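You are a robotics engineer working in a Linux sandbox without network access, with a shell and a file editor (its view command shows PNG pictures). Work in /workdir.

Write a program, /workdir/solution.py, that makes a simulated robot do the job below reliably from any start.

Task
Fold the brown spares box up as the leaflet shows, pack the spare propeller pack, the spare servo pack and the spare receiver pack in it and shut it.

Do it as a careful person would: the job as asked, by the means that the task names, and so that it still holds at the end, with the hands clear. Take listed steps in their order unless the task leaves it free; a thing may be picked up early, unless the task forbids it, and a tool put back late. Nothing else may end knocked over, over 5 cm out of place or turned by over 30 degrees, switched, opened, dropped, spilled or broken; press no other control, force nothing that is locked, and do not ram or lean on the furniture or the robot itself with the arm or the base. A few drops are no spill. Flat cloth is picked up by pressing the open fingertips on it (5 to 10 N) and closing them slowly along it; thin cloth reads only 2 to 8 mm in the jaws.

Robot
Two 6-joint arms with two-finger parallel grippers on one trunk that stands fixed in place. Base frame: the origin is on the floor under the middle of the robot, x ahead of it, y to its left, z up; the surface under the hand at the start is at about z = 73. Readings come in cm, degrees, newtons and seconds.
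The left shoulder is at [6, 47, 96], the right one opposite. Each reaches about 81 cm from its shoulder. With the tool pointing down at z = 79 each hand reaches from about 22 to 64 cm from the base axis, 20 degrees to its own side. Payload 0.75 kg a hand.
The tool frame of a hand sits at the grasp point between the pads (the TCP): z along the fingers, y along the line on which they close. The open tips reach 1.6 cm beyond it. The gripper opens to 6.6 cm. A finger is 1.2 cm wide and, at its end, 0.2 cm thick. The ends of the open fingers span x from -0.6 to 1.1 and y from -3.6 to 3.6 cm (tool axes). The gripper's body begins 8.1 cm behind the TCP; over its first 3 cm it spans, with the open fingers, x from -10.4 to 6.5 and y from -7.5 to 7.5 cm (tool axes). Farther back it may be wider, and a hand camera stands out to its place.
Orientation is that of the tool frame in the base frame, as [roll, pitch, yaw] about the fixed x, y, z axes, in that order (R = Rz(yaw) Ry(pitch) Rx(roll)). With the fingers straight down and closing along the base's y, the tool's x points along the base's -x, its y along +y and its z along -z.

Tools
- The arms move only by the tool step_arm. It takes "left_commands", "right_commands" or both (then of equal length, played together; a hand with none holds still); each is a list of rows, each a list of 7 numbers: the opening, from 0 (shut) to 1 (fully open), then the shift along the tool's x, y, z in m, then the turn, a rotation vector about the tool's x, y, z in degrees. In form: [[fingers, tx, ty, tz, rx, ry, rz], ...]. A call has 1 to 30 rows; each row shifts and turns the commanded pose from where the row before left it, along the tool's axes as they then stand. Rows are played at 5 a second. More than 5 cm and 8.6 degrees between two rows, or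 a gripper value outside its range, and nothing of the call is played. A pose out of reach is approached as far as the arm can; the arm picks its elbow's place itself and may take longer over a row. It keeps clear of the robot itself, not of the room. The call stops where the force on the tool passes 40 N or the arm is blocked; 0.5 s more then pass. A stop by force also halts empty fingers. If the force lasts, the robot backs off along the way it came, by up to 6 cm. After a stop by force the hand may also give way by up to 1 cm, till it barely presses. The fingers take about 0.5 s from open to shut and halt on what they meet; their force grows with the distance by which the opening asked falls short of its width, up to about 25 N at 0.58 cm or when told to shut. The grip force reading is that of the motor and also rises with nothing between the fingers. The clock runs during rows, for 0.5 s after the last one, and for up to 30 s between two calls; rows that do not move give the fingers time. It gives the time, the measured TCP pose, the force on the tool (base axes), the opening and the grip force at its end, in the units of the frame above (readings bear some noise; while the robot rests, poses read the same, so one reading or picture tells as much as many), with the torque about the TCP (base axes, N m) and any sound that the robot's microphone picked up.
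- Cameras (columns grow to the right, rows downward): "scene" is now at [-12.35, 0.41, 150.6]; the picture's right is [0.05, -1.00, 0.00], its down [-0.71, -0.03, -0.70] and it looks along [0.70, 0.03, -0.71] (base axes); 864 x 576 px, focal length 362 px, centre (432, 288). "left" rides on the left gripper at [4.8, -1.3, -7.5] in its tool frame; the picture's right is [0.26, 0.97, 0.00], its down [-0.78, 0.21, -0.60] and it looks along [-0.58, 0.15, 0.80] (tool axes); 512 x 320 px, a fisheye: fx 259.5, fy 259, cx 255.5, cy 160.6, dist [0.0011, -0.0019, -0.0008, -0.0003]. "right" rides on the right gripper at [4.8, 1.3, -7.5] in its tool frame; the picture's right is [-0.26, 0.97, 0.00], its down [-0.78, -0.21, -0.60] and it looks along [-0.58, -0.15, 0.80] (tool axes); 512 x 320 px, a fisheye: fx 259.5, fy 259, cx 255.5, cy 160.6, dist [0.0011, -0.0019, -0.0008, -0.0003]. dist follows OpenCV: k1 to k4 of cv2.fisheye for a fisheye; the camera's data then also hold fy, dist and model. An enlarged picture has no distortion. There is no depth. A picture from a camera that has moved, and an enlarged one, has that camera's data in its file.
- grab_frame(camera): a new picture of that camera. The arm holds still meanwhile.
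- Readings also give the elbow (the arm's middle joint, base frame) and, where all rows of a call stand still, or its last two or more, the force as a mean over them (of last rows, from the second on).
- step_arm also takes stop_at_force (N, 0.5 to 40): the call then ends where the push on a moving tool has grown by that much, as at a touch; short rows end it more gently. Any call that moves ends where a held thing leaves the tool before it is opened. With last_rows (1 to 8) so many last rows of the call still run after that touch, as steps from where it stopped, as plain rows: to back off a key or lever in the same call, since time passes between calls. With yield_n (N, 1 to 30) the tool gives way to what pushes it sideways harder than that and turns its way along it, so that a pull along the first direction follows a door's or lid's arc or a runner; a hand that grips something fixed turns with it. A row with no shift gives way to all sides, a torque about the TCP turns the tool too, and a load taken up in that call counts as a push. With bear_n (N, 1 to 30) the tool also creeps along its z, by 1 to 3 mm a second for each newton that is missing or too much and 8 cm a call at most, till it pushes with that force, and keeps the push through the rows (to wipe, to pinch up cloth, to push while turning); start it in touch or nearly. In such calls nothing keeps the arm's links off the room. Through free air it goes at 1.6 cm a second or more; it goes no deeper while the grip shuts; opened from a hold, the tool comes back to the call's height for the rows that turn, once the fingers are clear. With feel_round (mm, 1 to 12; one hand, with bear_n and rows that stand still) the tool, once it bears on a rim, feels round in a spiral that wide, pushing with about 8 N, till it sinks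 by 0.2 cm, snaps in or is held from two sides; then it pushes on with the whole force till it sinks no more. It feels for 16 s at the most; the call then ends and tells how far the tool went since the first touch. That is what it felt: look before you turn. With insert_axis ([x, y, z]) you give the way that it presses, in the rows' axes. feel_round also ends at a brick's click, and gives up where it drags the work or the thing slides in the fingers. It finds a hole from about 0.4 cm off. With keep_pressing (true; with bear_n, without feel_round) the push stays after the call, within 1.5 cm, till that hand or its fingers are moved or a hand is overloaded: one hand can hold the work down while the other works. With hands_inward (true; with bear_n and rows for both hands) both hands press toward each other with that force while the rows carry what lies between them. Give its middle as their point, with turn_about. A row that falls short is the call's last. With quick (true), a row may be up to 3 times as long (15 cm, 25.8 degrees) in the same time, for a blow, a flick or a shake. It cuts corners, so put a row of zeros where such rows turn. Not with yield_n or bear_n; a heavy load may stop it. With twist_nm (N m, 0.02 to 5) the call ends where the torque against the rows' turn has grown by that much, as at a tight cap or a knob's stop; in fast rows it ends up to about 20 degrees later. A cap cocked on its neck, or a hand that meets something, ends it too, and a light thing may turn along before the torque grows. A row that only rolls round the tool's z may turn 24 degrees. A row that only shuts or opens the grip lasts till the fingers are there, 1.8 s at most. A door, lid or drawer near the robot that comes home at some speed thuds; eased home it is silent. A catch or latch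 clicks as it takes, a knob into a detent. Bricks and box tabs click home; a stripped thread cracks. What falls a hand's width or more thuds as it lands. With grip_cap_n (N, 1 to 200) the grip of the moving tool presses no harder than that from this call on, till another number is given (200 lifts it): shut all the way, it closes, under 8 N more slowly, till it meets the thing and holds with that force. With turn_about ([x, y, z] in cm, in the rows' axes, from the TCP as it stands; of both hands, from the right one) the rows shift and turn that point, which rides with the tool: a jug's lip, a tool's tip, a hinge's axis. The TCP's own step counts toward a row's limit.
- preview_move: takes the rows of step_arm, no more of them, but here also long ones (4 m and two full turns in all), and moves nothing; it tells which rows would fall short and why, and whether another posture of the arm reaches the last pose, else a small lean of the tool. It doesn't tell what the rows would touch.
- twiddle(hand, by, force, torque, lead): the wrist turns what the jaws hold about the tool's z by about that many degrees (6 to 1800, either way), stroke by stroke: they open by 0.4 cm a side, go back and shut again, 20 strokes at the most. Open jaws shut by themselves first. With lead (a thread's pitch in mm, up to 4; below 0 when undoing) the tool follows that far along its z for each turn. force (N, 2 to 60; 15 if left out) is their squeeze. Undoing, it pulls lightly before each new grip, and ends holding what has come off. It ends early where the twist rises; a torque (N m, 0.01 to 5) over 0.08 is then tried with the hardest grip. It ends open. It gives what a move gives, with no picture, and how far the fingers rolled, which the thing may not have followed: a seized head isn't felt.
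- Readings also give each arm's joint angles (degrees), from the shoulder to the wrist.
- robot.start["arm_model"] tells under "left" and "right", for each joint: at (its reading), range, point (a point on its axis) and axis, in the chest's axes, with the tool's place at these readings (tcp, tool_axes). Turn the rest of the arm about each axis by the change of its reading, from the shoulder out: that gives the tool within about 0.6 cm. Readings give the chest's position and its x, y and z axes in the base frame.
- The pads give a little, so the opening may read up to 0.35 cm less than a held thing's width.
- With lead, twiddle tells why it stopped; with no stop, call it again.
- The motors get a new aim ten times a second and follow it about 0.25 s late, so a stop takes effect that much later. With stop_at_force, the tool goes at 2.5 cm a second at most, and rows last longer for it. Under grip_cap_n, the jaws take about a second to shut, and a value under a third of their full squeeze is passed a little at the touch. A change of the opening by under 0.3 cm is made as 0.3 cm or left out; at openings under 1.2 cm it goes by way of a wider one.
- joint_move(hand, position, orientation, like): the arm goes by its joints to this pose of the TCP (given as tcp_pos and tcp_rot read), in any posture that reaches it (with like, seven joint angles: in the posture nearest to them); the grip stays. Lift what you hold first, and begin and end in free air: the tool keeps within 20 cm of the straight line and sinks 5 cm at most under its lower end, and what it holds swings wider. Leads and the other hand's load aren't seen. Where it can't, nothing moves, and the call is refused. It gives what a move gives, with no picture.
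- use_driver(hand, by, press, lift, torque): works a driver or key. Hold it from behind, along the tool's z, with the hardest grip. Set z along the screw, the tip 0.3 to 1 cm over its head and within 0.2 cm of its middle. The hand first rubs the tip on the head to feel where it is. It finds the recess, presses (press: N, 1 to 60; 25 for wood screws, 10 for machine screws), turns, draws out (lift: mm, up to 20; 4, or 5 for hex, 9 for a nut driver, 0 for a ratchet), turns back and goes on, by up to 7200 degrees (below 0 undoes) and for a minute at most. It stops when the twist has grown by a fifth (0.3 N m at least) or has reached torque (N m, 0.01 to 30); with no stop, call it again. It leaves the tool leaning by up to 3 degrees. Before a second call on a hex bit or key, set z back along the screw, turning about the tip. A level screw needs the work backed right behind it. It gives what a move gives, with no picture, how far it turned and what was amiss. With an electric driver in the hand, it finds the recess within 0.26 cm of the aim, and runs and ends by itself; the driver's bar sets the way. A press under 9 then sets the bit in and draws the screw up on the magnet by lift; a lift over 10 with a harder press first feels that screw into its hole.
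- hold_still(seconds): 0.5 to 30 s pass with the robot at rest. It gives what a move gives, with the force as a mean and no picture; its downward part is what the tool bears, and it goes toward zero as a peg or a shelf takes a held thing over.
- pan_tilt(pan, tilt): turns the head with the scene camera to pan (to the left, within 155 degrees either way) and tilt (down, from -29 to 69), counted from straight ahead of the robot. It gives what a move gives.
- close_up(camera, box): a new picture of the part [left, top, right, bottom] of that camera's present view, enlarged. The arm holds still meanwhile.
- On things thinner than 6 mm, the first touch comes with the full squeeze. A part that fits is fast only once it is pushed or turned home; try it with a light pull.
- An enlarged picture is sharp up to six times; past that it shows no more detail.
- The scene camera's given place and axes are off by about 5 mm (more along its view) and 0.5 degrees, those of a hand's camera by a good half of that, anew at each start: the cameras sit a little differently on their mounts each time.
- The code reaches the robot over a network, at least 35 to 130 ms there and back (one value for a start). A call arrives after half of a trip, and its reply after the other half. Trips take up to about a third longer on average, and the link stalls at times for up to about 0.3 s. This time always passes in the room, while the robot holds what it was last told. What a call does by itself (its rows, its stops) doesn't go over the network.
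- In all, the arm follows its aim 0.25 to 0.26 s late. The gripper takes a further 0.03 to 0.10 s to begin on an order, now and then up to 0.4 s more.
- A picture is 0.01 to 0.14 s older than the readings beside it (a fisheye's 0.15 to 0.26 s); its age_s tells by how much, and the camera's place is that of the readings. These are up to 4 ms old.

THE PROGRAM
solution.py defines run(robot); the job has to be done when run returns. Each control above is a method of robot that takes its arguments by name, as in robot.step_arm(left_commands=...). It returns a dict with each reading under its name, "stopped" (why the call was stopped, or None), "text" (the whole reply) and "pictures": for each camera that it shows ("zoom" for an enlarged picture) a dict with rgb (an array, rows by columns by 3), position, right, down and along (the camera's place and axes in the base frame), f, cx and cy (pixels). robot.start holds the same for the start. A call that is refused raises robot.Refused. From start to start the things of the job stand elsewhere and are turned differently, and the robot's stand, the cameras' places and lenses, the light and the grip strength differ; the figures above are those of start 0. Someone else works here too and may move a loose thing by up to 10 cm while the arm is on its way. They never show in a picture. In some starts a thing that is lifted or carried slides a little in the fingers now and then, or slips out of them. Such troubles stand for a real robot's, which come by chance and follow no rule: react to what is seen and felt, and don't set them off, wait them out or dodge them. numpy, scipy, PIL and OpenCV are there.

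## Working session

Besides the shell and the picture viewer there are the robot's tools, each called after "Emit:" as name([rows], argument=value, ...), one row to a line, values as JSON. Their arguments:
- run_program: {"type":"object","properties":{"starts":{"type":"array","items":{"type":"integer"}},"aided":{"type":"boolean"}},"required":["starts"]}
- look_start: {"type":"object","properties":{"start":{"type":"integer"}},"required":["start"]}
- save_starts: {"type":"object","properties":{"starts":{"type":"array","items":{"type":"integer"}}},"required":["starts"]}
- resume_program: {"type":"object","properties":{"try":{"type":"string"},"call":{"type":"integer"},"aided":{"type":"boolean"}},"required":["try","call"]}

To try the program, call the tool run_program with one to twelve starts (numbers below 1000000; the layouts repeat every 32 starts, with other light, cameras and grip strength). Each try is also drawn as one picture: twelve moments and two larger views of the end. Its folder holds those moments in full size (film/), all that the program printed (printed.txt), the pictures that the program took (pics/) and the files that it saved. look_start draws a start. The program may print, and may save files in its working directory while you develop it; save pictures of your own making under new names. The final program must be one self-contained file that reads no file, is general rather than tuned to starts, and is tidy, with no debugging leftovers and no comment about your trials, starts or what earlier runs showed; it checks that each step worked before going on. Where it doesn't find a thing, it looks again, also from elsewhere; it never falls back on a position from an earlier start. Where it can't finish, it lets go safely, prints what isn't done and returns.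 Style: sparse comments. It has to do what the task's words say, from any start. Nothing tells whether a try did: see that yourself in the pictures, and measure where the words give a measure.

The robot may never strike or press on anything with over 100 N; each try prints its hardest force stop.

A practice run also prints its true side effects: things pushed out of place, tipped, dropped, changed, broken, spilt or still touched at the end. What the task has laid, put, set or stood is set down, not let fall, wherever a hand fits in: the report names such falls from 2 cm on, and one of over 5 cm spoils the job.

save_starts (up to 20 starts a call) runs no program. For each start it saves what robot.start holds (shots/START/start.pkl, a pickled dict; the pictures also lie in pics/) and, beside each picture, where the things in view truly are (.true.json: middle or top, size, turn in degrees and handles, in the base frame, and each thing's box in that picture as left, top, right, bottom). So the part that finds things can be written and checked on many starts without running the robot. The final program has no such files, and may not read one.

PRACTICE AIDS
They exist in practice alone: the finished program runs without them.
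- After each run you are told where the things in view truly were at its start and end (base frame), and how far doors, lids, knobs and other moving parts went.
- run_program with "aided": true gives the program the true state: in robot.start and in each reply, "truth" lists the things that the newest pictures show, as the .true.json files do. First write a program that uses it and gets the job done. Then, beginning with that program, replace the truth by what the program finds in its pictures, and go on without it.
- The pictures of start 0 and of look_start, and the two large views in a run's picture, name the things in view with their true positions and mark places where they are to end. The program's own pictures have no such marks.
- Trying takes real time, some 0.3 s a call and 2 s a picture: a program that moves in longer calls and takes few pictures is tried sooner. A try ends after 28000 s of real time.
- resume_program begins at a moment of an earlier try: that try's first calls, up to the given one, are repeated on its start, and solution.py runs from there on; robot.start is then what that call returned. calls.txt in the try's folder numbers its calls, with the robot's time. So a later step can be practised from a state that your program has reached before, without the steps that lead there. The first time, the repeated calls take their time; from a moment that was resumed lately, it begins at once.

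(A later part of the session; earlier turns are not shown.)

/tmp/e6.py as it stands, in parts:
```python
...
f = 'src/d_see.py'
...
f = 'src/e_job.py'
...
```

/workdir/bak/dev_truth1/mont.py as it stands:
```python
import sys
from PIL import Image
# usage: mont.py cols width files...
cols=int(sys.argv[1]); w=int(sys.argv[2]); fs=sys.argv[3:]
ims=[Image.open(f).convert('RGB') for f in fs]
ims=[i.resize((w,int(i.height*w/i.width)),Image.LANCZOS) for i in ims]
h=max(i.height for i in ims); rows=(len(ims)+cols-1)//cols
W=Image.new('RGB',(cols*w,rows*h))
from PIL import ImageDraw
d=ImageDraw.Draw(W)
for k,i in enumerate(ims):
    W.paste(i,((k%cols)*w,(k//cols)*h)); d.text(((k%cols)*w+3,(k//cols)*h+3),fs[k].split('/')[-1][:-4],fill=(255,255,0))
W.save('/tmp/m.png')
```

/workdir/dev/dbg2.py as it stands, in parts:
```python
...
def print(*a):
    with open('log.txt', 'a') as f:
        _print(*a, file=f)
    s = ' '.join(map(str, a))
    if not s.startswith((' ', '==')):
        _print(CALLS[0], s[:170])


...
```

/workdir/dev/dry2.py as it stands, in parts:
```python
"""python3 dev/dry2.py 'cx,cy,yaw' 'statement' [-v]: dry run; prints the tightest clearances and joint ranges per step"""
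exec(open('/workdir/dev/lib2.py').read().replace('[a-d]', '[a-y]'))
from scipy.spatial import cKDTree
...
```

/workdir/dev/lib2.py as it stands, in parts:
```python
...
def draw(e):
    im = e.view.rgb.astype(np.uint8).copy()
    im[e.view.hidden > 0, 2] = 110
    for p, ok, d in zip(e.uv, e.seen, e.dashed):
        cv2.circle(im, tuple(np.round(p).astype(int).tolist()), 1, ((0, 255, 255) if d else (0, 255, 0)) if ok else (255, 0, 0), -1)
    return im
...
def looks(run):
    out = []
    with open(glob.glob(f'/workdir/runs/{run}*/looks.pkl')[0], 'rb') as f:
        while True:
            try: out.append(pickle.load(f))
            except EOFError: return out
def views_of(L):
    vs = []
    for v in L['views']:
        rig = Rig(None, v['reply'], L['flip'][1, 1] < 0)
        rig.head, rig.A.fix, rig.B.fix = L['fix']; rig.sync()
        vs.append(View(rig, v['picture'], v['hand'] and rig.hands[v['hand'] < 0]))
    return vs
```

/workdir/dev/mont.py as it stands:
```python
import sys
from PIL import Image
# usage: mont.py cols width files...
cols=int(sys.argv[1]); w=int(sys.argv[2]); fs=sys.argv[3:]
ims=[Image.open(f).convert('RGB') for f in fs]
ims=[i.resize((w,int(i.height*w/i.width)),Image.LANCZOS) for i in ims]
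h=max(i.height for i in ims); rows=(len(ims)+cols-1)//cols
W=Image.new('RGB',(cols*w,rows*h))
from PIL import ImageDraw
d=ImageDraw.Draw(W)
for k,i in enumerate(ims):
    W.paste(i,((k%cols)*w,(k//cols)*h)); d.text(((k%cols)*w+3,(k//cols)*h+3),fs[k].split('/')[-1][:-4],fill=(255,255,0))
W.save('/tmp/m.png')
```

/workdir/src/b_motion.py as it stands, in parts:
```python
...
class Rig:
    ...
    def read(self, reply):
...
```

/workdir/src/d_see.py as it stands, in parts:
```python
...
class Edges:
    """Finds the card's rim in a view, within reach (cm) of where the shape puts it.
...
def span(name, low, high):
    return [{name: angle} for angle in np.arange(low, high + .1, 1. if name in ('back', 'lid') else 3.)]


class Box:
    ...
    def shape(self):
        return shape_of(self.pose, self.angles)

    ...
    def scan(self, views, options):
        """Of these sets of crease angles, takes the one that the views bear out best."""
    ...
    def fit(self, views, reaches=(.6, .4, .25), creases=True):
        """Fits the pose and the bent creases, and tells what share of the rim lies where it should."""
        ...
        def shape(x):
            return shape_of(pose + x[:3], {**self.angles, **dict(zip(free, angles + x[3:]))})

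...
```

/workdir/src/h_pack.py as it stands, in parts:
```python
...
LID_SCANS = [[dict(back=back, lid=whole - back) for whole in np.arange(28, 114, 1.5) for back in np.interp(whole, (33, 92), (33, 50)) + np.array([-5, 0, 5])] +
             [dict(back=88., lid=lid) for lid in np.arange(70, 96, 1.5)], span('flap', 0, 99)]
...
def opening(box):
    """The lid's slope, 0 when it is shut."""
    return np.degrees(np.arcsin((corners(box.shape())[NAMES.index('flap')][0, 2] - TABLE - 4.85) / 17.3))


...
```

Emit:
run_program(starts=[2,6,28,26,12,21,14,3], aided=true)

```text
start 2: the program ran to its end; ended at 346 s after 233 calls; force stops 0; side effects: none; picture: runs/083_start2/film.png
truly, at the start (base frame, cm): brown spares box middle [38.3, 6.2, 73.1], turned -179.0 degrees; spare propeller pack middle [46.5, -38.0, 73.9], turned -42.0 degrees; brown spares box inside top [38.3, 6.0, 73.3], turned -179.0 degrees; spare servo pack middle [47.6, 32.6, 74.0], turned 152.0 degrees; spare receiver pack middle [58.7, 33.4, 74.0], turned -3.0 degrees; brown spares box inner wall middle [38.0, 23.1, 73.1], turned to 0.0 degrees (shut 90.0, open 0.0); brown spares box wall top middle [38.1, 20.4, 73.1], turned to -0.0 degrees (shut 90.0, open 0.0); brown spares box front wall middle [38.1, 17.7, 73.1], turned to -0.0 degrees (shut 90.0, open 0.0); brown spares box back wall middle [38.5, -5.3, 73.1], turned to -0.0 degrees (shut 90.0, open 0.0); brown spares box right front ear middle [27.1, 17.8, 73.1], turned to -0.0 degrees (shut 90.0, open 0.0); brown spares box right back ear middle [27.5, -5.5, 73.1], turned to 0.0 degrees (shut 90.0, open 0.0); brown spares box left front ear middle [49.1, 18.2, 73.1], turned to -0.0 degrees (shut 90.0,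 open 0.0); brown spares box lid middle [38.7, -16.3, 73.1], turned to 0.0 degrees (shut 90.0, open 0.0); brown spares box right lid wing middle [28.7, -16.8, 73.1], turned to 0.0 degrees (shut 90.0, open 0.0); brown spares box right side middle [27.3, 6.0, 73.1], turned to 0.0 degrees (shut 90.0, open 0.0); brown spares box left back ear middle [49.5, -5.1, 73.1], turned to 0.0 degrees (shut 90.0, open 0.0)
truly, at the end (base frame, cm): brown spares box middle [36.7, 1.7, 73.1], turned -175.0 degrees; spare propeller pack middle [46.1, -39.5, 73.9], turned -135.0 degrees; brown spares box inside top [36.7, 1.5, 73.3], turned -175.0 degrees; spare servo pack middle [47.6, 32.6, 74.0], turned 152.0 degrees; spare receiver pack middle [58.7, 33.4, 74.0], turned -3.0 degrees; brown spares box lid flap middle [39.3, -31.3, 73.2], turned to 0.5 degrees (shut 90.0, open 0.0); brown spares box right lid wing middle [28.5, -21.9, 73.2], turned to 0.3 degrees (shut 90.0, open 0.0); brown spares box inner wall middle [35.3, 18.5, 73.2], turned to -0.0 degrees (shut 90.0, open 0.0); brown spares box right front ear middle [26.1, 12.5, 75.4], turned to -18.0 degrees (shut 90.0, open 0.0); brown spares box lid middle [38.5, -20.8, 73.1], turned to -0.0 degrees (shut 90.0, open 0.0); brown spares box wall top middle [35.6, 15.9, 73.2], turned to -0.1 degrees (shut 90.0, open 0.0); brown spares box right back ear middle [28.0, -10.4, 75.4], turned to -18.1 degrees (shut 90.0, open 0.0); brown spares box front wall middle [35.8, 13.2, 73.2], turned to 0.4 degrees (shut 90.0, open 0.0); brown spares box left lid wing middle [48.5, -20.3, 73.2], turned to 0.5 degrees (shut 90.0, open 0.0)
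truly, parts that move: brown spares box inner wall turns from 90 (shut) to 0 (open) degrees: 0 at the start, 0 to 0 on the way, -0 at the end; brown spares box wall top turns from 90 (shut) to 0 (open) degrees: -0 at the start, -0.1 to -0 on the way, -0.1 at the end; brown spares box front wall turns from 90 (shut) to 0 (open) degrees: -0 at the start, -0 to 0.8 on the way, 0.4 at the end; brown spares box back wall turns from 90 (shut) to 0 (open) degrees: -0 at the start, -0 to 0.2 on the way, 0 at the end; brown spares box right front ear turns from 90 (shut) to 0 (open) degrees: -0 at the start, -39.1 to -0 on the way, -18 at the end; brown spares box right back ear turns from 90 (shut) to 0 (open) degrees: 0 at the start, -39 to 0.1 on the way, -18.1 at the end; brown spares box left front ear turns from 90 (shut) to 0 (open) degrees: -0 at the start, -0 to 0.6 on the way, 0.6 at the end; brown spares box lid turns from 90 (shut) to 0 (open) degrees: 0 at the start, -0.2 to 0 on the way, -0 at the end
170 fold up the left side: the side stays flat
197 fold up the left side: the side stays flat
224 fold up the left side: the side stays flat
224 GAVE UP fold up the left side

start 6: the program ran to its end; ended at 935 s after 574 calls; force stops 1, the hardest at 40 N; side effects: none; picture: runs/083_start6/film.png
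truly, at the start (base frame, cm): brown spares box middle [43.1, 7.1, 73.1], turned 164.0 degrees; spare propeller pack middle [47.2, -44.8, 73.9], turned -28.0 degrees; brown spares box inside top [43.1, 6.9, 73.3], turned 164.0 degrees; spare servo pack middle [66.7, 30.4, 74.0], turned 92.0 degrees; spare receiver pack middle [45.7, 32.5, 74.0], turned 8.0 degrees; brown spares box lid middle [37.0, -14.6, 73.1], turned to 0.0 degrees (shut 90.0, open 0.0); brown spares box inner wall middle [47.7, 23.3, 73.1], turned to 0.0 degrees (shut 90.0, open 0.0); brown spares box wall top middle [47.0, 20.8, 73.1], turned to -0.0 degrees (shut 90.0, open 0.0); brown spares box right front ear middle [35.8, 21.4, 73.1], turned to -0.0 degrees (shut 90.0, open 0.0); brown spares box left lid wing middle [46.6, -17.6, 73.1], turned to 0.0 degrees (shut 90.0, open 0.0); brown spares box front wall middle [46.3, 18.2, 73.1], turned to -0.0 degrees (shut 90.0, open 0.0); brown spares box back wall middle [40.0, -4.0, 73.1], turned to -0.0 degrees (shut 90.0, open 0.0); brown spares box lid flap middle [34.1, -24.7, 73.1], turned to 0.0 degrees (shut 90.0, open 0.0); brown spares box right lid wing middle [27.3, -12.2, 73.1], turned to 0.0 degrees (shut 90.0, open 0.0); brown spares box left back ear middle [50.6, -7.0, 73.1], turned to 0.0 degrees (shut 90.0, open 0.0); brown spares box right back ear middle [29.4, -1.0, 73.1], turned to 0.0 degrees (shut 90.0, open 0.0)
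truly, at the end (base frame, cm): brown spares box middle [37.2, 3.9, 73.1], turned 173.0 degrees; brown spares box inside top [37.1, 3.7, 73.3], turned 173.0 degrees; brown spares box wall top middle [38.3, 12.7, 77.9], turned to 81.7 degrees (shut 90.0, open 0.0); brown spares box front wall middle [38.4, 13.0, 75.5], turned to 89.5 degrees (shut 90.0, open 0.0); brown spares box inner wall middle [38.3, 12.3, 75.6], turned to 97.4 degrees (shut 90.0, open 0.0); brown spares box lid flap middle [38.2, 11.8, 75.3], turned to 85.0 degrees (shut 90.0, open 0.0); brown spares box right side middle [28.6, 5.0, 75.5], turned to 90.2 degrees (shut 90.0, open 0.0)
truly, parts that move: brown spares box lid turns from 90 (shut) to 0 (open) degrees: 0 at the start, -7.3 to 94.7 on the way, 94.7 at the end; brown spares box inner wall turns from 90 (shut) to 0 (open) degrees: 0 at the start, 0 to 101 on the way, 97.4 at the end; brown spares box wall top turns from 90 (shut) to 0 (open) degrees: -0 at the start, -0.1 to 82.6 on the way, 81.7 at the end; brown spares box right front ear turns from 90 (shut) to 0 (open) degrees: -0 at the start, -66.9 to 159.4 on the way, 89.6 at the end; brown spares box left lid wing turns from 90 (shut) to 0 (open) degrees: 0 at the start, 0 to 150.9 on the way, 87.8 at the end; brown spares box front wall turns from 90 (shut) to 0 (open) degrees: -0 at the start, -0 to 90.6 on the way, 89.5 at the end; brown spares box back wall turns from 90 (shut) to 0 (open) degrees: -0 at the start, -0.3 to 90.5 on the way, 87.4 at the end; brown spares box lid flap turns from 90 (shut) to 0 (open) degrees: 0 at the start, -52.5 to 115.2 on the way, 85 at the end
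87 fold up the right side: stopped in row 6 (right hand): the force on the tool passed its limit at 40 N (the readings are from after the stop); the commanded pose is now th
206 fold up the left side: the side stays flat

start 28: the program ran to its end; ended at 960 s after 558 calls; force stops 0; side effects: none; picture: runs/083_start28/film.png
truly, at the start (base frame, cm): brown spares box middle [43.6, -8.4, 73.1], turned 4.0 degrees; spare propeller pack middle [41.6, -42.0, 73.9], turned 112.0 degrees; brown spares box inside top [43.5, -8.3, 73.3], turned 4.0 degrees; spare servo pack middle [43.3, 33.5, 74.0], turned -15.0 degrees; spare receiver pack middle [29.5, 31.4, 74.0], turned 178.0 degrees; brown spares box lid middle [41.8, 14.0, 73.1], turned to 0.0 degrees (shut 90.0, open 0.0); brown spares box left lid wing middle [31.8, 13.6, 73.1], turned to 0.0 degrees (shut 90.0, open 0.0); brown spares box lid flap middle [41.0, 24.5, 73.1], turned to 0.0 degrees (shut 90.0, open 0.0); brown spares box back wall middle [42.7, 3.1, 73.1], turned to -0.0 degrees (shut 90.0, open 0.0); brown spares box right lid wing middle [51.8, 15.1, 73.1], turned to 0.0 degrees (shut 90.0, open 0.0); brown spares box left back ear middle [31.7, 2.2, 73.1], turned to 0.0 degrees (shut 90.0, open 0.0); brown spares box right back ear middle [53.6, 3.8, 73.1], turned to 0.0 degrees (shut 90.0, open 0.0); brown spares box left side middle [32.6, -9.3, 73.1], turned to 0.0 degrees (shut 90.0, open 0.0); brown spares box left front ear middle [33.5, -21.0, 73.1], turned to -0.0 degrees (shut 90.0, open 0.0); brown spares box front wall middle [44.4, -19.9, 73.1], turned to -0.0 degrees (shut 90.0, open 0.0); brown spares box wall top middle [44.7, -22.6, 73.1],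 turned to -0.0 degrees (shut 90.0, open 0.0)
truly, at the end (base frame, cm): brown spares box middle [37.0, -4.3, 73.1], turned 8.0 degrees; spare propeller pack middle [37.1, -8.1, 74.2], turned -172.0 degrees; brown spares box inside top [36.9, -4.1, 73.3], turned 8.0 degrees; brown spares box left front ear middle [32.4, -13.8, 75.5], turned to 89.6 degrees (shut 90.0, open 0.0); brown spares box wall top middle [38.1, -13.1, 77.9], turned to 79.2 degrees (shut 90.0, open 0.0); brown spares box front wall middle [38.2, -13.4, 75.5], turned to 89.5 degrees (shut 90.0, open 0.0); brown spares box inner wall middle [38.1, -12.7, 75.7], turned to 99.8 degrees (shut 90.0, open 0.0); brown spares box lid flap middle [38.0, -12.2, 75.5], turned to 85.5 degrees (shut 90.0, open 0.0)
truly, parts that move: brown spares box lid turns from 90 (shut) to 0 (open) degrees: 0 at the start, -7 to 94.2 on the way, 94.2 at the end; brown spares box left lid wing turns from 90 (shut) to 0 (open) degrees: 0 at the start, 0 to 153 on the way, 87.8 at the end; brown spares box lid flap turns from 90 (shut) to 0 (open) degrees: 0 at the start, -52.6 to 103.9 on the way, 85.5 at the end; brown spares box back wall turns from 90 (shut) to 0 (open) degrees: -0 at the start, -0.1 to 90.6 on the way, 87.4 at the end; brown spares box right lid wing turns from 90 (shut) to 0 (open) degrees: 0 at the start, 0 to 151.7 on the way, 87.9 at the end; brown spares box left back ear turns from 90 (shut) to 0 (open) degrees: 0 at the start, -48.9 to 159.7 on the way, 89.4 at the end; brown spares box right back ear turns from 90 (shut) to 0 (open) degrees: 0 at the start, -59.8 to 159 on the way, 89.4 at the end; brown spares box left side turns from 90 (shut) to 0 (open) degrees: 0 at the start, 0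 to 152.5 on the way, 90 at the end
130 fold up the right side: the side stays flat
540 shut the lid: the lid does not stay down
548 shut the lid: the lid does not open again
556 shut the lid: the lid does not open again
556 GAVE UP shut the lid

start 26: the program ran to its end; ended at 872 s after 516 calls; force stops 0; side effects: none; picture: runs/083_start26/film.png
truly, at the start (base frame, cm): brown spares box middle [44.3, 6.5, 73.1], turned -178.0 degrees; spare propeller pack middle [32.7, -39.0, 73.9], turned 3.0 degrees; brown spares box inside top [44.3, 6.3, 73.3], turned -178.0 degrees; spare servo pack middle [26.6, 7.2, 74.0], turned -95.0 degrees; spare receiver pack middle [43.2, 34.3, 74.0], turned 86.0 degrees; brown spares box right front ear middle [32.8, 17.7, 73.1], turned to -0.0 degrees (shut 90.0, open 0.0); brown spares box right side middle [33.3, 6.0, 73.1], turned to 0.0 degrees (shut 90.0, open 0.0); brown spares box right lid wing middle [35.2, -16.8, 73.1], turned to 0.0 degrees (shut 90.0, open 0.0); brown spares box right back ear middle [33.8, -5.5, 73.1], turned to 0.0 degrees (shut 90.0, open 0.0); brown spares box front wall middle [43.8, 18.0, 73.1], turned to -0.0 degrees (shut 90.0, open 0.0); brown spares box wall top middle [43.7, 20.7, 73.1], turned to -0.0 degrees (shut 90.0, open 0.0); brown spares box lid middle [45.2, -16.0, 73.1], turned to 0.0 degrees (shut 90.0, open 0.0); brown spares box inner wall middle [43.5, 23.3, 73.1], turned to 0.0 degrees (shut 90.0, open 0.0); brown spares box back wall middle [44.8, -5.1, 73.1], turned to -0.0 degrees (shut 90.0, open 0.0); brown spares box lid flap middle [45.7, -26.6, 73.1], turned to 0.0 degrees (shut 90.0, open 0.0); brown spares box left front ear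 middle [54.8, 18.7, 73.1], turned to -0.0 degrees (shut 90.0, open 0.0)
truly, at the end (base frame, cm): brown spares box middle [36.5, 4.5, 73.1], turned 174.0 degrees; brown spares box inside top [36.5, 4.3, 73.3], turned 174.0 degrees; brown spares box wall top middle [37.5, 13.3, 77.9], turned to 83.8 degrees (shut 90.0, open 0.0); brown spares box front wall middle [37.5, 13.6, 75.5], turned to 89.4 degrees (shut 90.0, open 0.0); brown spares box inner wall middle [37.4, 12.9, 75.6], turned to 95.3 degrees (shut 90.0, open 0.0); brown spares box lid flap middle [37.4, 12.5, 75.4], turned to 85.5 degrees (shut 90.0, open 0.0)
truly, parts that move: brown spares box right front ear turns from 90 (shut) to 0 (open) degrees: -0 at the start, -38.9 to 159.6 on the way, 89.6 at the end; brown spares box right side turns from 90 (shut) to 0 (open) degrees: 0 at the start, 0 to 149.8 on the way, 90 at the end; brown spares box right lid wing turns from 90 (shut) to 0 (open) degrees: 0 at the start, -0.3 to 153.2 on the way, 87.8 at the end; brown spares box right back ear turns from 90 (shut) to 0 (open) degrees: 0 at the start, -38.9 to 159.2 on the way, 89.4 at the end; brown spares box front wall turns from 90 (shut) to 0 (open) degrees: -0 at the start, -0 to 90.6 on the way, 89.4 at the end; brown spares box wall top turns from 90 (shut) to 0 (open) degrees: -0 at the start, -0 to 84.4 on the way, 83.8 at the end; brown spares box lid turns from 90 (shut) to 0 (open) degrees: 0 at the start, -7.3 to 94.2 on the way, 94.2 at the end; brown spares box inner wall turns from 90 (shut) to 0 (open) degrees: 0 at the start, 0 to 98 on the way, 95.3 at the end
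486 shut the lid: the lid does not stay down
500 shut the lid: the lid does not stay down
514 shut the lid: the lid does not stay down
514 GAVE UP shut the lid

start 12: the program ran to its end; ended at 929 s after 584 calls; force stops 0; side effects: none; picture: runs/083_start12/film.png
truly, at the start (base frame, cm): brown spares box middle [39.9, 4.0, 73.1], turned -171.0 degrees; spare propeller pack middle [29.8, -36.2, 73.9], turned -48.0 degrees; brown spares box inside top [39.9, 3.8, 73.3], turned -171.0 degrees; spare servo pack middle [31.8, 29.0, 74.0], turned -126.0 degrees; spare receiver pack middle [32.4, 38.7, 74.0], turned 62.0 degrees; brown spares box inner wall middle [37.2, 20.6, 73.1], turned to 0.0 degrees (shut 90.0, open 0.0); brown spares box wall top middle [37.6, 18.0, 73.1], turned to -0.0 degrees (shut 90.0, open 0.0); brown spares box front wall middle [38.0, 15.3, 73.1], turned to -0.0 degrees (shut 90.0, open 0.0); brown spares box right front ear middle [27.1, 13.8, 73.1], turned to -0.0 degrees (shut 90.0, open 0.0); brown spares box left front ear middle [48.8, 17.3, 73.1], turned to -0.0 degrees (shut 90.0, open 0.0); brown spares box right back ear middle [30.8, -9.1, 73.1], turned to 0.0 degrees (shut 90.0, open 0.0); brown spares box back wall middle [41.7, -7.4, 73.1], turned to -0.0 degrees (shut 90.0, open 0.0); brown spares box right side middle [29.0, 2.2, 73.1], turned to 0.0 degrees (shut 90.0, open 0.0); brown spares box right lid wing middle [33.6, -20.2, 73.1], turned to 0.0 degrees (shut 90.0, open 0.0); brown spares box lid middle [43.5, -18.3, 73.1], turned to 0.0 degrees (shut 90.0, open 0.0); brown spares box left back ear middle [52.6, -5.6, 73.1], turned to 0.0 degrees (shut 90.0, open 0.0)
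truly, at the end (base frame, cm): brown spares box middle [37.0, 4.4, 73.1], turned 173.0 degrees; brown spares box inside top [36.9, 4.2, 73.3], turned 173.0 degrees; brown spares box wall top middle [38.0, 13.1, 77.9], turned to 78.1 degrees (shut 90.0, open 0.0); brown spares box front wall middle [38.0, 13.5, 75.5], turned to 89.5 degrees (shut 90.0, open 0.0); brown spares box inner wall middle [38.0, 12.8, 75.7], turned to 100.8 degrees (shut 90.0, open 0.0); brown spares box lid flap middle [37.9, 12.3, 75.3], turned to 85.2 degrees (shut 90.0, open 0.0); brown spares box right side middle [28.4, 5.4, 75.5], turned to 90.2 degrees (shut 90.0, open 0.0); brown spares box right lid wing middle [28.7, 4.9, 75.7], turned to 87.8 degrees (shut 90.0, open 0.0)
truly, parts that move: brown spares box inner wall turns from 90 (shut) to 0 (open) degrees: 0 at the start, 0 to 111.2 on the way, 100.8 at the end; brown spares box wall top turns from 90 (shut) to 0 (open) degrees: -0 at the start, -0 to 79.6 on the way, 78.1 at the end; brown spares box front wall turns from 90 (shut) to 0 (open) degrees: -0 at the start, -0 to 90.6 on the way, 89.5 at the end; brown spares box right front ear turns from 90 (shut) to 0 (open) degrees: -0 at the start, -69.2 to 160 on the way, 89.6 at the end; brown spares box left front ear turns from 90 (shut) to 0 (open) degrees: -0 at the start, -53.9 to 158.9 on the way, 89.6 at the end; brown spares box right back ear turns from 90 (shut) to 0 (open) degrees: 0 at the start, -69.2 to 158.3 on the way, 89.4 at the end; brown spares box back wall turns from 90 (shut) to 0 (open) degrees: -0 at the start, -0.4 to 90.6 on the way, 87.4 at the end; brown spares box right side turns from 90 (shut) to 0 (open) degrees: 0 at the start, 0 to 158.2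 on the way, 90.2 at the end
489 pack the propeller pack: the propeller pack does not come into the jaws
570 shut the lid: the lid does not stay down

start 21: the program ran to its end; ended at 861 s after 514 calls; force stops 0; side effects: none; picture: runs/083_start21/film.png
truly, at the start (base frame, cm): brown spares box middle [39.3, -5.2, 73.1], turned 171.0 degrees; spare propeller pack middle [45.4, -45.0, 73.9], turned -157.0 degrees; brown spares box inside top [39.3, -5.4, 73.3], turned 171.0 degrees; spare servo pack middle [31.5, 32.0, 74.0], turned 8.0 degrees; spare receiver pack middle [35.4, 22.4, 74.0], turned -11.0 degrees; brown spares box back wall middle [37.5, -16.6, 73.1], turned to -0.0 degrees (shut 90.0, open 0.0); brown spares box right back ear middle [26.7, -14.8, 73.1], turned to 0.0 degrees (shut 90.0, open 0.0); brown spares box right side middle [28.5, -3.5, 73.1], turned to 0.0 degrees (shut 90.0, open 0.0); brown spares box lid middle [35.8, -27.5, 73.1], turned to 0.0 degrees (shut 90.0, open 0.0); brown spares box right lid wing middle [25.9, -26.2, 73.1], turned to 0.0 degrees (shut 90.0, open 0.0); brown spares box left back ear middle [48.4, -18.3, 73.1], turned to 0.0 degrees (shut 90.0, open 0.0); brown spares box right front ear middle [30.3, 8.1, 73.1], turned to -0.0 degrees (shut 90.0, open 0.0); brown spares box inner wall middle [42.0, 11.4, 73.1], turned to 0.0 degrees (shut 90.0, open 0.0); brown spares box wall top middle [41.6, 8.8, 73.1], turned to -0.0 degrees (shut 90.0, open 0.0); brown spares box left side middle [50.2, -7.0, 73.1], turned to 0.0 degrees (shut 90.0, open 0.0); brown spares box front wall middle [41.1, 6.2, 73.1], turned to -0.0 degrees (shut 90.0, open 0.0)
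truly, at the end (base frame, cm): brown spares box middle [37.0, 4.6, 73.1], turned 173.0 degrees; brown spares box inside top [37.0, 4.4, 73.3], turned 173.0 degrees; brown spares box right front ear middle [32.4, 14.1, 75.5], turned to 89.6 degrees (shut 90.0, open 0.0); brown spares box wall top middle [38.1, 13.4, 77.9], turned to 78.4 degrees (shut 90.0, open 0.0); brown spares box front wall middle [38.1, 13.7, 75.5], turned to 89.5 degrees (shut 90.0, open 0.0); brown spares box inner wall middle [38.0, 13.0, 75.7], turned to 100.5 degrees (shut 90.0, open 0.0); brown spares box lid flap middle [38.0, 12.5, 75.5], turned to 85.9 degrees (shut 90.0, open 0.0); brown spares box right side middle [28.4, 5.7, 75.5], turned to 90.0 degrees (shut 90.0, open 0.0); brown spares box right lid wing middle [28.7, 5.2, 75.8], turned to 87.8 degrees (shut 90.0, open 0.0)
truly, parts that move: brown spares box back wall turns from 90 (shut) to 0 (open) degrees: -0 at the start, -0.4 to 90.6 on the way, 87.7 at the end; brown spares box right back ear turns from 90 (shut) to 0 (open) degrees: 0 at the start, -30.3 to 159.5 on the way, 89.7 at the end; brown spares box right side turns from 90 (shut) to 0 (open) degrees: 0 at the start, 0 to 147.6 on the way, 90 at the end; brown spares box lid turns from 90 (shut) to 0 (open) degrees: 0 at the start, -7.4 to 93.9 on the way, 93.9 at the end; brown spares box right lid wing turns from 90 (shut) to 0 (open) degrees: 0 at the start, 0 to 152 on the way, 87.8 at the end; brown spares box left back ear turns from 90 (shut) to 0 (open) degrees: 0 at the start, -44.4 to 159.1 on the way, 89.9 at the end; brown spares box right front ear turns from 90 (shut) to 0 (open) degrees: -0 at the start, -30.3 to 159.9 on the way, 89.6 at the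 end; brown spares box inner wall turns from 90 (shut) to 0 (open) degrees: 0 at the start, 0 to 110.4 on the way, 100.5 at the end
374 fold in the right wing: the wing springs back
496 shut the lid: the lid does not stay down
504 shut the lid: the lid does not open again
512 shut the lid: the lid does not open again
512 GAVE UP shut the lid

start 14: the program ran to its end; ended at 888 s after 520 calls; force stops 0; side effects: none; picture: runs/083_start14/film.png
truly, at the start (base frame, cm): brown spares box middle [41.5, 14.7, 73.1], turned -179.0 degrees; spare propeller pack middle [37.7, -25.3, 73.9], turned -24.0 degrees; brown spares box inside top [41.5, 14.5, 73.3], turned -179.0 degrees; spare servo pack middle [43.3, 43.6, 74.0], turned 52.0 degrees; spare receiver pack middle [56.4, 39.1, 74.0], turned -160.0 degrees; brown spares box inner wall middle [41.2, 31.6, 73.1], turned to 0.0 degrees (shut 90.0, open 0.0); brown spares box wall top middle [41.3, 28.9, 73.1], turned to -0.0 degrees (shut 90.0, open 0.0); brown spares box front wall middle [41.3, 26.2, 73.1], turned to -0.0 degrees (shut 90.0, open 0.0); brown spares box right back ear middle [30.7, 3.0, 73.1], turned to 0.0 degrees (shut 90.0, open 0.0); brown spares box right lid wing middle [31.9, -8.3, 73.1], turned to 0.0 degrees (shut 90.0, open 0.0); brown spares box left front ear middle [52.3, 26.6, 73.1], turned to -0.0 degrees (shut 90.0, open 0.0); brown spares box right front ear middle [30.3, 26.2, 73.1], turned to -0.0 degrees (shut 90.0, open 0.0); brown spares box back wall middle [41.7, 3.2, 73.1], turned to -0.0 degrees (shut 90.0, open 0.0); brown spares box lid middle [41.9, -7.8, 73.1], turned to 0.0 degrees (shut 90.0, open 0.0); brown spares box right side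 middle [30.5, 14.5, 73.1], turned to 0.0 degrees (shut 90.0, open 0.0); brown spares box lid flap middle [42.1, -18.4, 73.1], turned to 0.0 degrees (shut 90.0, open 0.0)
truly, at the end (base frame, cm): brown spares box middle [37.3, 3.8, 73.1], turned 172.0 degrees; brown spares box inside top [37.3, 3.6, 73.3], turned 172.0 degrees; brown spares box right front ear middle [32.8, 13.3, 75.5], turned to 89.6 degrees (shut 90.0, open 0.0); brown spares box wall top middle [38.5, 12.5, 77.9], turned to 80.0 degrees (shut 90.0, open 0.0); brown spares box front wall middle [38.6, 12.9, 75.5], turned to 89.5 degrees (shut 90.0, open 0.0); brown spares box inner wall middle [38.5, 12.2, 75.7], turned to 99.0 degrees (shut 90.0, open 0.0); brown spares box lid flap middle [38.4, 11.7, 75.4], turned to 85.5 degrees (shut 90.0, open 0.0)
truly, parts that move: brown spares box inner wall turns from 90 (shut) to 0 (open) degrees: 0 at the start, 0 to 105.7 on the way, 99 at the end; brown spares box wall top turns from 90 (shut) to 0 (open) degrees: -0 at the start, -0 to 89.8 on the way, 80 at the end; brown spares box front wall turns from 90 (shut) to 0 (open) degrees: -0 at the start, -0 to 90.6 on the way, 89.5 at the end; brown spares box right back ear turns from 90 (shut) to 0 (open) degrees: 0 at the start, -65.7 to 159.4 on the way, 89.7 at the end; brown spares box right lid wing turns from 90 (shut) to 0 (open) degrees: 0 at the start, 0 to 152.2 on the way, 87.8 at the end; brown spares box left front ear turns from 90 (shut) to 0 (open) degrees: -0 at the start, -70 to 159.4 on the way, 89.6 at the end; brown spares box right front ear turns from 90 (shut) to 0 (open) degrees: -0 at the start, -65.7 to 159.7 on the way, 89.6 at the end; brown spares box back wall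 turns from 90 (shut) to 0 (open) degrees: -0 at the start, -0.8 to 90.6 on the way, 87.4 at the end
502 shut the lid: the lid does not stay down
510 shut the lid: the lid does not open again
518 shut the lid: the lid does not open again
518 GAVE UP shut the lid

start 3: the program ran to its end; ended at 831 s after 485 calls; force stops 0; side effects: none; picture: runs/083_start3/film.png
truly, at the start (base frame, cm): brown spares box middle [45.8, -3.4, 73.1], turned 170.0 degrees; spare propeller pack middle [37.9, -44.9, 73.9], turned -85.0 degrees; brown spares box inside top [45.8, -3.6, 73.3], turned 170.0 degrees; spare servo pack middle [35.3, 30.6, 74.0], turned -88.0 degrees; spare receiver pack middle [63.0, 29.0, 74.0], turned -71.0 degrees; brown spares box back wall middle [43.8, -14.7, 73.1], turned to -0.0 degrees (shut 90.0, open 0.0); brown spares box right back ear middle [33.0, -12.7, 73.1], turned to 0.0 degrees (shut 90.0, open 0.0); brown spares box right lid wing middle [31.9, -24.1, 73.1], turned to 0.0 degrees (shut 90.0, open 0.0); brown spares box lid middle [41.8, -25.6, 73.1], turned to 0.0 degrees (shut 90.0, open 0.0); brown spares box right side middle [35.0, -1.4, 73.1], turned to 0.0 degrees (shut 90.0, open 0.0); brown spares box left back ear middle [54.6, -16.7, 73.1], turned to 0.0 degrees (shut 90.0, open 0.0); brown spares box left lid wing middle [51.6, -27.7, 73.1], turned to 0.0 degrees (shut 90.0, open 0.0); brown spares box lid flap middle [39.9, -35.9, 73.1], turned to 0.0 degrees (shut 90.0, open 0.0); brown spares box left side middle [56.7, -5.4, 73.1], turned to 0.0 degrees (shut 90.0, open 0.0); brown spares box right front ear middle [37.1, 10.1, 73.1], turned to -0.0 degrees (shut 90.0, open 0.0); brown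 spares box front wall middle [47.9, 7.9, 73.1], turned to -0.0 degrees (shut 90.0, open 0.0)
truly, at the end (base frame, cm): brown spares box middle [36.9, 3.7, 73.1], turned 172.0 degrees; brown spares box inside top [36.9, 3.5, 73.3], turned 172.0 degrees; brown spares box right front ear middle [32.4, 13.2, 75.5], turned to 89.6 degrees (shut 90.0, open 0.0); brown spares box wall top middle [38.1, 12.4, 77.9], turned to 79.6 degrees (shut 90.0, open 0.0); brown spares box front wall middle [38.1, 12.8, 75.5], turned to 89.5 degrees (shut 90.0, open 0.0); brown spares box inner wall middle [38.0, 12.1, 75.7], turned to 99.4 degrees (shut 90.0, open 0.0); brown spares box lid flap middle [38.0, 11.6, 75.5], turned to 85.7 degrees (shut 90.0, open 0.0)
truly, parts that move: brown spares box back wall turns from 90 (shut) to 0 (open) degrees: -0 at the start, -0.2 to 90.6 on the way, 87.5 at the end; brown spares box right back ear turns from 90 (shut) to 0 (open) degrees: 0 at the start, -41.8 to 159.5 on the way, 90.6 at the end; brown spares box right lid wing turns from 90 (shut) to 0 (open) degrees: 0 at the start, 0 to 152.3 on the way, 87.8 at the end; brown spares box lid turns from 90 (shut) to 0 (open) degrees: 0 at the start, -7.1 to 94 on the way, 94 at the end; brown spares box right side turns from 90 (shut) to 0 (open) degrees: 0 at the start, 0 to 150.5 on the way, 90 at the end; brown spares box left back ear turns from 90 (shut) to 0 (open) degrees: 0 at the start, -49.5 to 159.1 on the way, 90.8 at the end; brown spares box left lid wing turns from 90 (shut) to 0 (open) degrees: 0 at the start, 0 to 153 on the way, 88.3 at the end; brown spares box lid flap turns from 90 (shut) to 0 (open) degrees: 0 at the start, -54.7 to 114.6 on the way, 85.7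 at the end
```

```bash
cd /workdir; for s in 2 6 28 26 12 21 14 3; do echo "#### $s"; grep -E " lift |edge" runs/083_start$s/log.txt | grep -v "front lift" | sed -e 's/^ [0-9]* //' | cut -c1-140 | paste - - | awk '{print}' ; done; for s in 28 26 12 21 14 3 6; do grep -A1 " down " runs/083_start$s/log.txt | grep look | head -1| cut -c1-120; done
```

```text
#### 2
edge -0.03 [13.3 -0] [-15 -3.5 4] [6 -9 25] 	lift 4:[14.8,-1.9] 8:[15.3,-0.3] 13:[16.3,2.7] 18:[16.8,4.8] 0.23 2.66 [-0.1 -0.6 0.1] rs=18
edge 0.02 [13 0] [20 -1.8 0] [-9 1.3 16] 	lift 5:[21.8,-2] 9:[20.7,-0.8] 17:[6,-7] 4.65 0.63 [25 -14 -0.1] 
edge 0.01 [13.1 0] [21 -2.1 -1.5] [-12 1.1 19] 	lift 5:[20.3,-1.3] 12:[22.1,-3.4] 18:[7.2,-7.2] 5.13 -0.06 [21 -11 -0] 
edge 0.01 [12.9 0] [20 -2.8 -1.6] [-8 1.9 17] 	lift 6:[21,-3.1] 10:[18.4,0.1] 17:[4.8,-4.8] 5.25 0.57 [24 -14 -0.1] 
#### 6
edge 0.08 [13.4 0.1] [-15 -1.7 3.3] [15 -1.8 16] 	lift 2:[14.3,-0.4] 6:[13,-1.4] 10:[15.7,0.9] 14:[17.5,4.4] 18:[15.8,2.8] 22:[14.7,3.6] 0.47 3.57 [-7 0.6 -0.3] rs=22
edge 0.11 [12.9 0.1] [23 -2.1 -1.6] [-12 -0.7 16] 	lift 3:[20.9,-1.1] 6:[15.1,1.4] 10:[17.9,-0.9] 15:[12.2,3.5] 20:[3.3,-4.1] 5.39 1.29 [29 -18 0.3] 
edge 0.11 [13 0.2] [20 -0.8 -0.9] [-11 1 16] 	lift 4:[19.4,-1.5] 11:[20.7,-0.9] 17:[16.1,1.4] 21:[18.3,-1] 0.47 -0.15 [13 -7 0.5] ls=21
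#### 28
edge 0.17 [13.4 0.2] [10 6 1.6] [-13 -0.3 19] 	lift 8:[23.5,-3.8] 14:[16.7,0.5] 18:[8.3,-7.1] 5.19 -0.38 [23 -13 -0.5] 
edge 0.16 [12.9 0.2] [16 1.6 -1] [-9 2.4 18] 	lift 8:[20.6,-1] 14:[13.7,2] 20:[20.4,-0.7] 0.39 -0.42 [16 -9 -0.7] ls=21
edge 0.21 [13.3 0.2] [-17 -2.2 7] [15 1 22] 	lift 2:[14.6,-4.3] 5:[15.2,0.1] 9:[15.6,4] 13:[16.7,3] 17:[14.8,3.2] 25:[17.1,4.8] 0.45 3.72 [-2.2 0.6 -0.2] rs=25
#### 26
edge 0.03 [13.2 -0] [-18 2.2 11] [9 -6 24] 	lift 2:[14.4,-1.2] 5:[16.2,1.1] 8:[14.9,1.3] 13:[15.4,1.6] 19:[16.3,4.6] 0.24 3.83 [-0.4 -0.1 -0.6] rs=20
edge 0.04 [13.2 0] [21 -2 -1.9] [-12 2.5 17] 	lift 5:[19.4,-0.8] 11:[20.2,-0.5] 16:[14.9,1.1] 22:[18.8,0.6] 0.40 -0.08 [11 -4.8 -0.1] ls=23
#### 12
edge 0.11 [13.2 0.1] [-16 -0.3 6] [11 -4.9 22] 	lift 2:[14.8,-3.2] 5:[12.9,-0.9] 8:[14.5,1.5] 12:[18.1,4.8] 17:[17.2,5.6] 20:[15.4,4.1] 0.30 3.85 [-0.2 -0.2 -0.3] rs=21
edge 0.10 [13.4 0.4] [8 8 0.3] [-14 0.2 19] 	lift 9:[22.4,-3] 18:[18.5,0.3] 0.23 0.00 [6 -2.1 0.1] ls=18
#### 21
edge 0.05 [13.3 0] [-16 -1.1 5] [14 -0.8 19] 	lift 2:[14.2,-3.5] 5:[13.7,-1.4] 9:[15.9,2.9] 14:[19.2,6.4] 18:[15.9,4.1] 21:[16.2,2.9] 0.33 3.54 [-1.5 -0.6 -0.9] rs=22
edge 0.01 [13.5 0] [8 7 1.4] [-16 0.2 21] 	lift 7:[23.5,-2.7] 12:[17.7,0.4] 18:[18.3,0.3] 0.20 -0.09 [1.2 0.1 -0.4] ls=18
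#### 14
edge -0.11 [13.4 -0.1] [-15 -1.4 3.3] [11 -4.8 26] 	lift 3:[13.8,-1.2] 7:[16.3,0.8] 11:[15.1,1.1] 15:[16.4,3.6] 20:[15.8,4.3] 0.22 3.27 [-0.2 0 -0.9] rs=19
edge -0.01 [13.3 0.1] [25 -4.6 -2] [-14 -1.8 20] 	lift 8:[15.3,2.8] 14:[21.2,-2.4] 22:[19.8,-1.4] 0.35 -0.54 [1.1 0.2 -0.1] ls=22
#### 3
edge -0.01 [13.2 -0] [-17 1.8 10] [8 -6 26] 	lift 3:[14.8,-2.6] 4:[14.7,-0.5] 7:[14.3,1.8] 11:[18.4,5.7] 14:[17.9,5.4] 18:[15.7,2.1] 21:[16.3,3.2] 0.31 4.52 [-0 -0.7 -0.4] rs=21
edge 0.05 [13.3 0.2] [9 6 -0.5] [-13 -0.5 19] 	lift 7:[22.2,-2.2] 14:[11.6,4.5] 23:[19.7,-2.2] 0.41 -0.56 [7 -1.6 -0.1] ls=23
 540 look 37.0,4.2,172 e[0 -0.1 0.5] q0.77 bw=87 lid=94(-3) flap=86(-26)
 486 look 37.2,3.9,173 e[0.7 -0.5 -0.8] q0.79 bw=87 lid=94(-4) flap=86(-22)
 570 look 36.7,4.5,174 e[-0.2 0.5 0.6] q0.80 bw=87 lid=94(-3) flap=86(-23)
 496 look 37.0,4.6,173 e[-0 0 -0] q0.82 bw=88 lid=94(-3) flap=86(-26)
 502 look 37.1,3.8,172 e[-0.2 0 0.4] q0.87 bw=87 lid=94(-3) flap=86(-26)
 485 look 37.1,3.9,173 e[0.2 0.2 0.9] q0.89 bw=88 lid=94(-3) flap=86(-23)
 574 look 37.0,4.3,173 e[-0.2 0.4 -0.1] q0.87 bw=87 lid=95(-4) flap=85(-22)
```

```bash
cd /workdir && sed -n '/^== 10/,/^== 11/p' runs/083_start21/log.txt | cut -c1-130; sed -n '/^== 15/,/^== 16/p' runs/083_start12/log.txt | cut -c1-130;  sed -n '/^== 1 /,/edge/p' runs/083_start6/log.txt | cut -c1-110; python3 - <<'E'
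exec(open('/workdir/dev/lib2.py').read().replace('[a-d]', '[a-h]'))
opts = span('flap', 0, 54) + span('flap', 72, 90)
for s in (6, 28, 26, 12, 21, 14, 3):
    out = []
    for l in looks(f'083_start{s}'):
        if l['true'].get('lid', 0) > 80:
            box = Box(); box.pose, box.angles = l['before']['pose'], dict(l['before']['angles']); vs = views_of(l)
            box.angles['flap'] = 85
            box.fit(vs, (2, 1, .5), False); box.scan(vs, LID_SCANS[0]); box.scan(vs, opts); a = box.angles['flap']; box.fit(vs)
            out.append(f"{opening(box):.0f}/{a:.0f}/{box.angles['flap']:.0f}")
    print(s, *out)
E
```

```text
== 10 fold up the back wall @361
 363 look 37.9,3.2,180 e[0.1 -0 -0.3] q0.82 
 367 wing 0.19 [-1.4 -4.3 -0.1] 
 370 turned 0.19 [-1 -0.4 3.8] lid=5 rw=151 flap=-50
 374 look 37.7,3.1,179 e[0 -0.1 -0.5] q0.55 bw=34(+5) lid=5(-6) rw=87(-36) flap=-27(-3)
fold in the right wing: the wing springs back
 379 look 37.7,3.2,179 e[0 -0 -0] q0.81 bw=34 lid=2 rw=87 lw=0 flap=-27(+2)
== 11 fold in the right wing @379
== 15 pack the receiver pack @453
 460 grip propeller 0.00 [-3 0.8 14] 
pack the propeller pack: the propeller pack does not come into the jaws
 522 grip propeller 3.80 [-4 -0.5 1.4] 
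 526 set 3.80 [0.1 -0.5 4.1] [-0.2 -0.1 -0.1] 
== 16 pack the propeller pack @530
== 1 make room for folding @71
 78 drag [7 4.5 0.3] [-2.4 9 9] [-1.9 3 3.4] [-10 1.9 20] 
 80 look 44.1,4.0,175 e[-0.1 0.3 0.5] q0.95 
  >>87 stopped in row 6 (right hand): the force on the tool passed its limit at 40 N (the readings are from af
fold up the right side: stopped in row 6 (right hand): the force on the tool passed its limit at 40 N (the rea
 97 look 44.4,3.7,178 e[-0.1 0.3 0.6] q0.96 rs=0 ls=0
 104 drag [-1.2 1 1.3] [9 0.5 8] [-0.4 2.9 3.8] [1.5 4 8] 
 106 look 43.9,3.6,179 e[-0.1 0.3 0.1] q0.95 
 116 edge 0.08 [13.4 0.1] [-15 -1.7 3.3] [15 -1.8 16] 
6 7/75/74 2/78/78
28 7/75/74 0/75/75 3/78/78 1/75/75 3/78/78 0/75/75 1/75/75 3/78/78
26 7/75/71 0/78/78 1/78/78 2/72/71 0/78/78 0/78/78 2/72/70 0/78/78
12 9/75/75 0/78/78 0/78/78 2/72/70 0/75/75
21 7/72/71 0/75/75 0/75/75 2/75/75 0/75/75 0/75/75 1/75/75 0/75/75
14 7/78/76 2/75/75 2/75/75 2/75/75 2/75/75 2/75/75 2/75/75 2/75/75
3 7/75/76 2/78/78
```

```bash
cd /workdir && sed -n '454,492p' runs/083_start12/calls.txt | awk '{printf "%s:%s ", $1, $4}'; python3 - <<'E'
exec(open('/workdir/dev/lib2.py').read().replace('[a-d]', '[a-h]'))
l = [l for l in looks('083_start21') if l['call'] == 374][0]
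box = Box(); box.pose, box.angles = l['pose'], dict(l['angles']); vs = views_of(l)
print(l['before']['angles'])
im = draw(Edges(box.shape(), vs[0], .25))
Image.fromarray(im).save('/tmp/a.png')
fs = sorted(glob.glob('/workdir/runs/083_start12/pics/*right.png'))
print([f[-13:] for f in fs[-22:]])
E
F=$(ls runs/083_start12/pics/*right.png | awk -F/ '{split($NF,a,"_"); if (a[1]>490 && a[1]<560) print}' | head -4); python3 dev/mont.py 3 600 /tmp/a.png $F $(ls runs/083_start12/pics/*zoom.png | awk -F/ '{split($NF,a,"_"); if (a[1]>508) print}' | head -1)
```

```text
454:close_up 455:close_up 456:joint_move 457:step_arm 458:step_arm 459:grab_frame 460:step_arm 461:step_arm 462:close_up 463:joint_move 464:joint_move 465:close_up 466:joint_move 467:step_arm 468:grab_frame 469:close_up 470:joint_move 471:joint_move 472:step_arm 473:grab_frame 474:close_up 475:joint_move 476:joint_move 477:step_arm 478:grab_frame 479:close_up 480:joint_move 481:joint_move 482:step_arm 483:grab_frame 484:close_up 485:joint_move 486:joint_move 487:step_arm 488:grab_frame 489:close_up 490:step_arm 491:step_arm 492:step_arm {'front': 90, 'top': 80, 'inner': 99, 'back': np.float64(36.535724250625854), 'lid': np.float64(1.9429909287572924), 'flap': -25, ('side', 1): 90, ('front ear', 1): 90, ('back ear', 1): np.float64(90.71069647098932), ('wing', 1): 88, ('side', -1): 90, ('front ear', -1): 90, ('back ear', -1): np.float64(91.03457977428948), ('wing', -1): 0.0}
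['421_right.png', '424_right.png', '432_right.png', '436_right.png', '448_right.png', '452_right.png', '461_right.png', '464_right.png', '467_right.png', '509_right.png', '518_right.png', '524_right.png', '529_right.png', '534_right.png', '539_right.png', '551_right.png', '557_right.png', '562_right.png', '567_right.png', '573_right.png', '591_right.png', '631_right.png']
```

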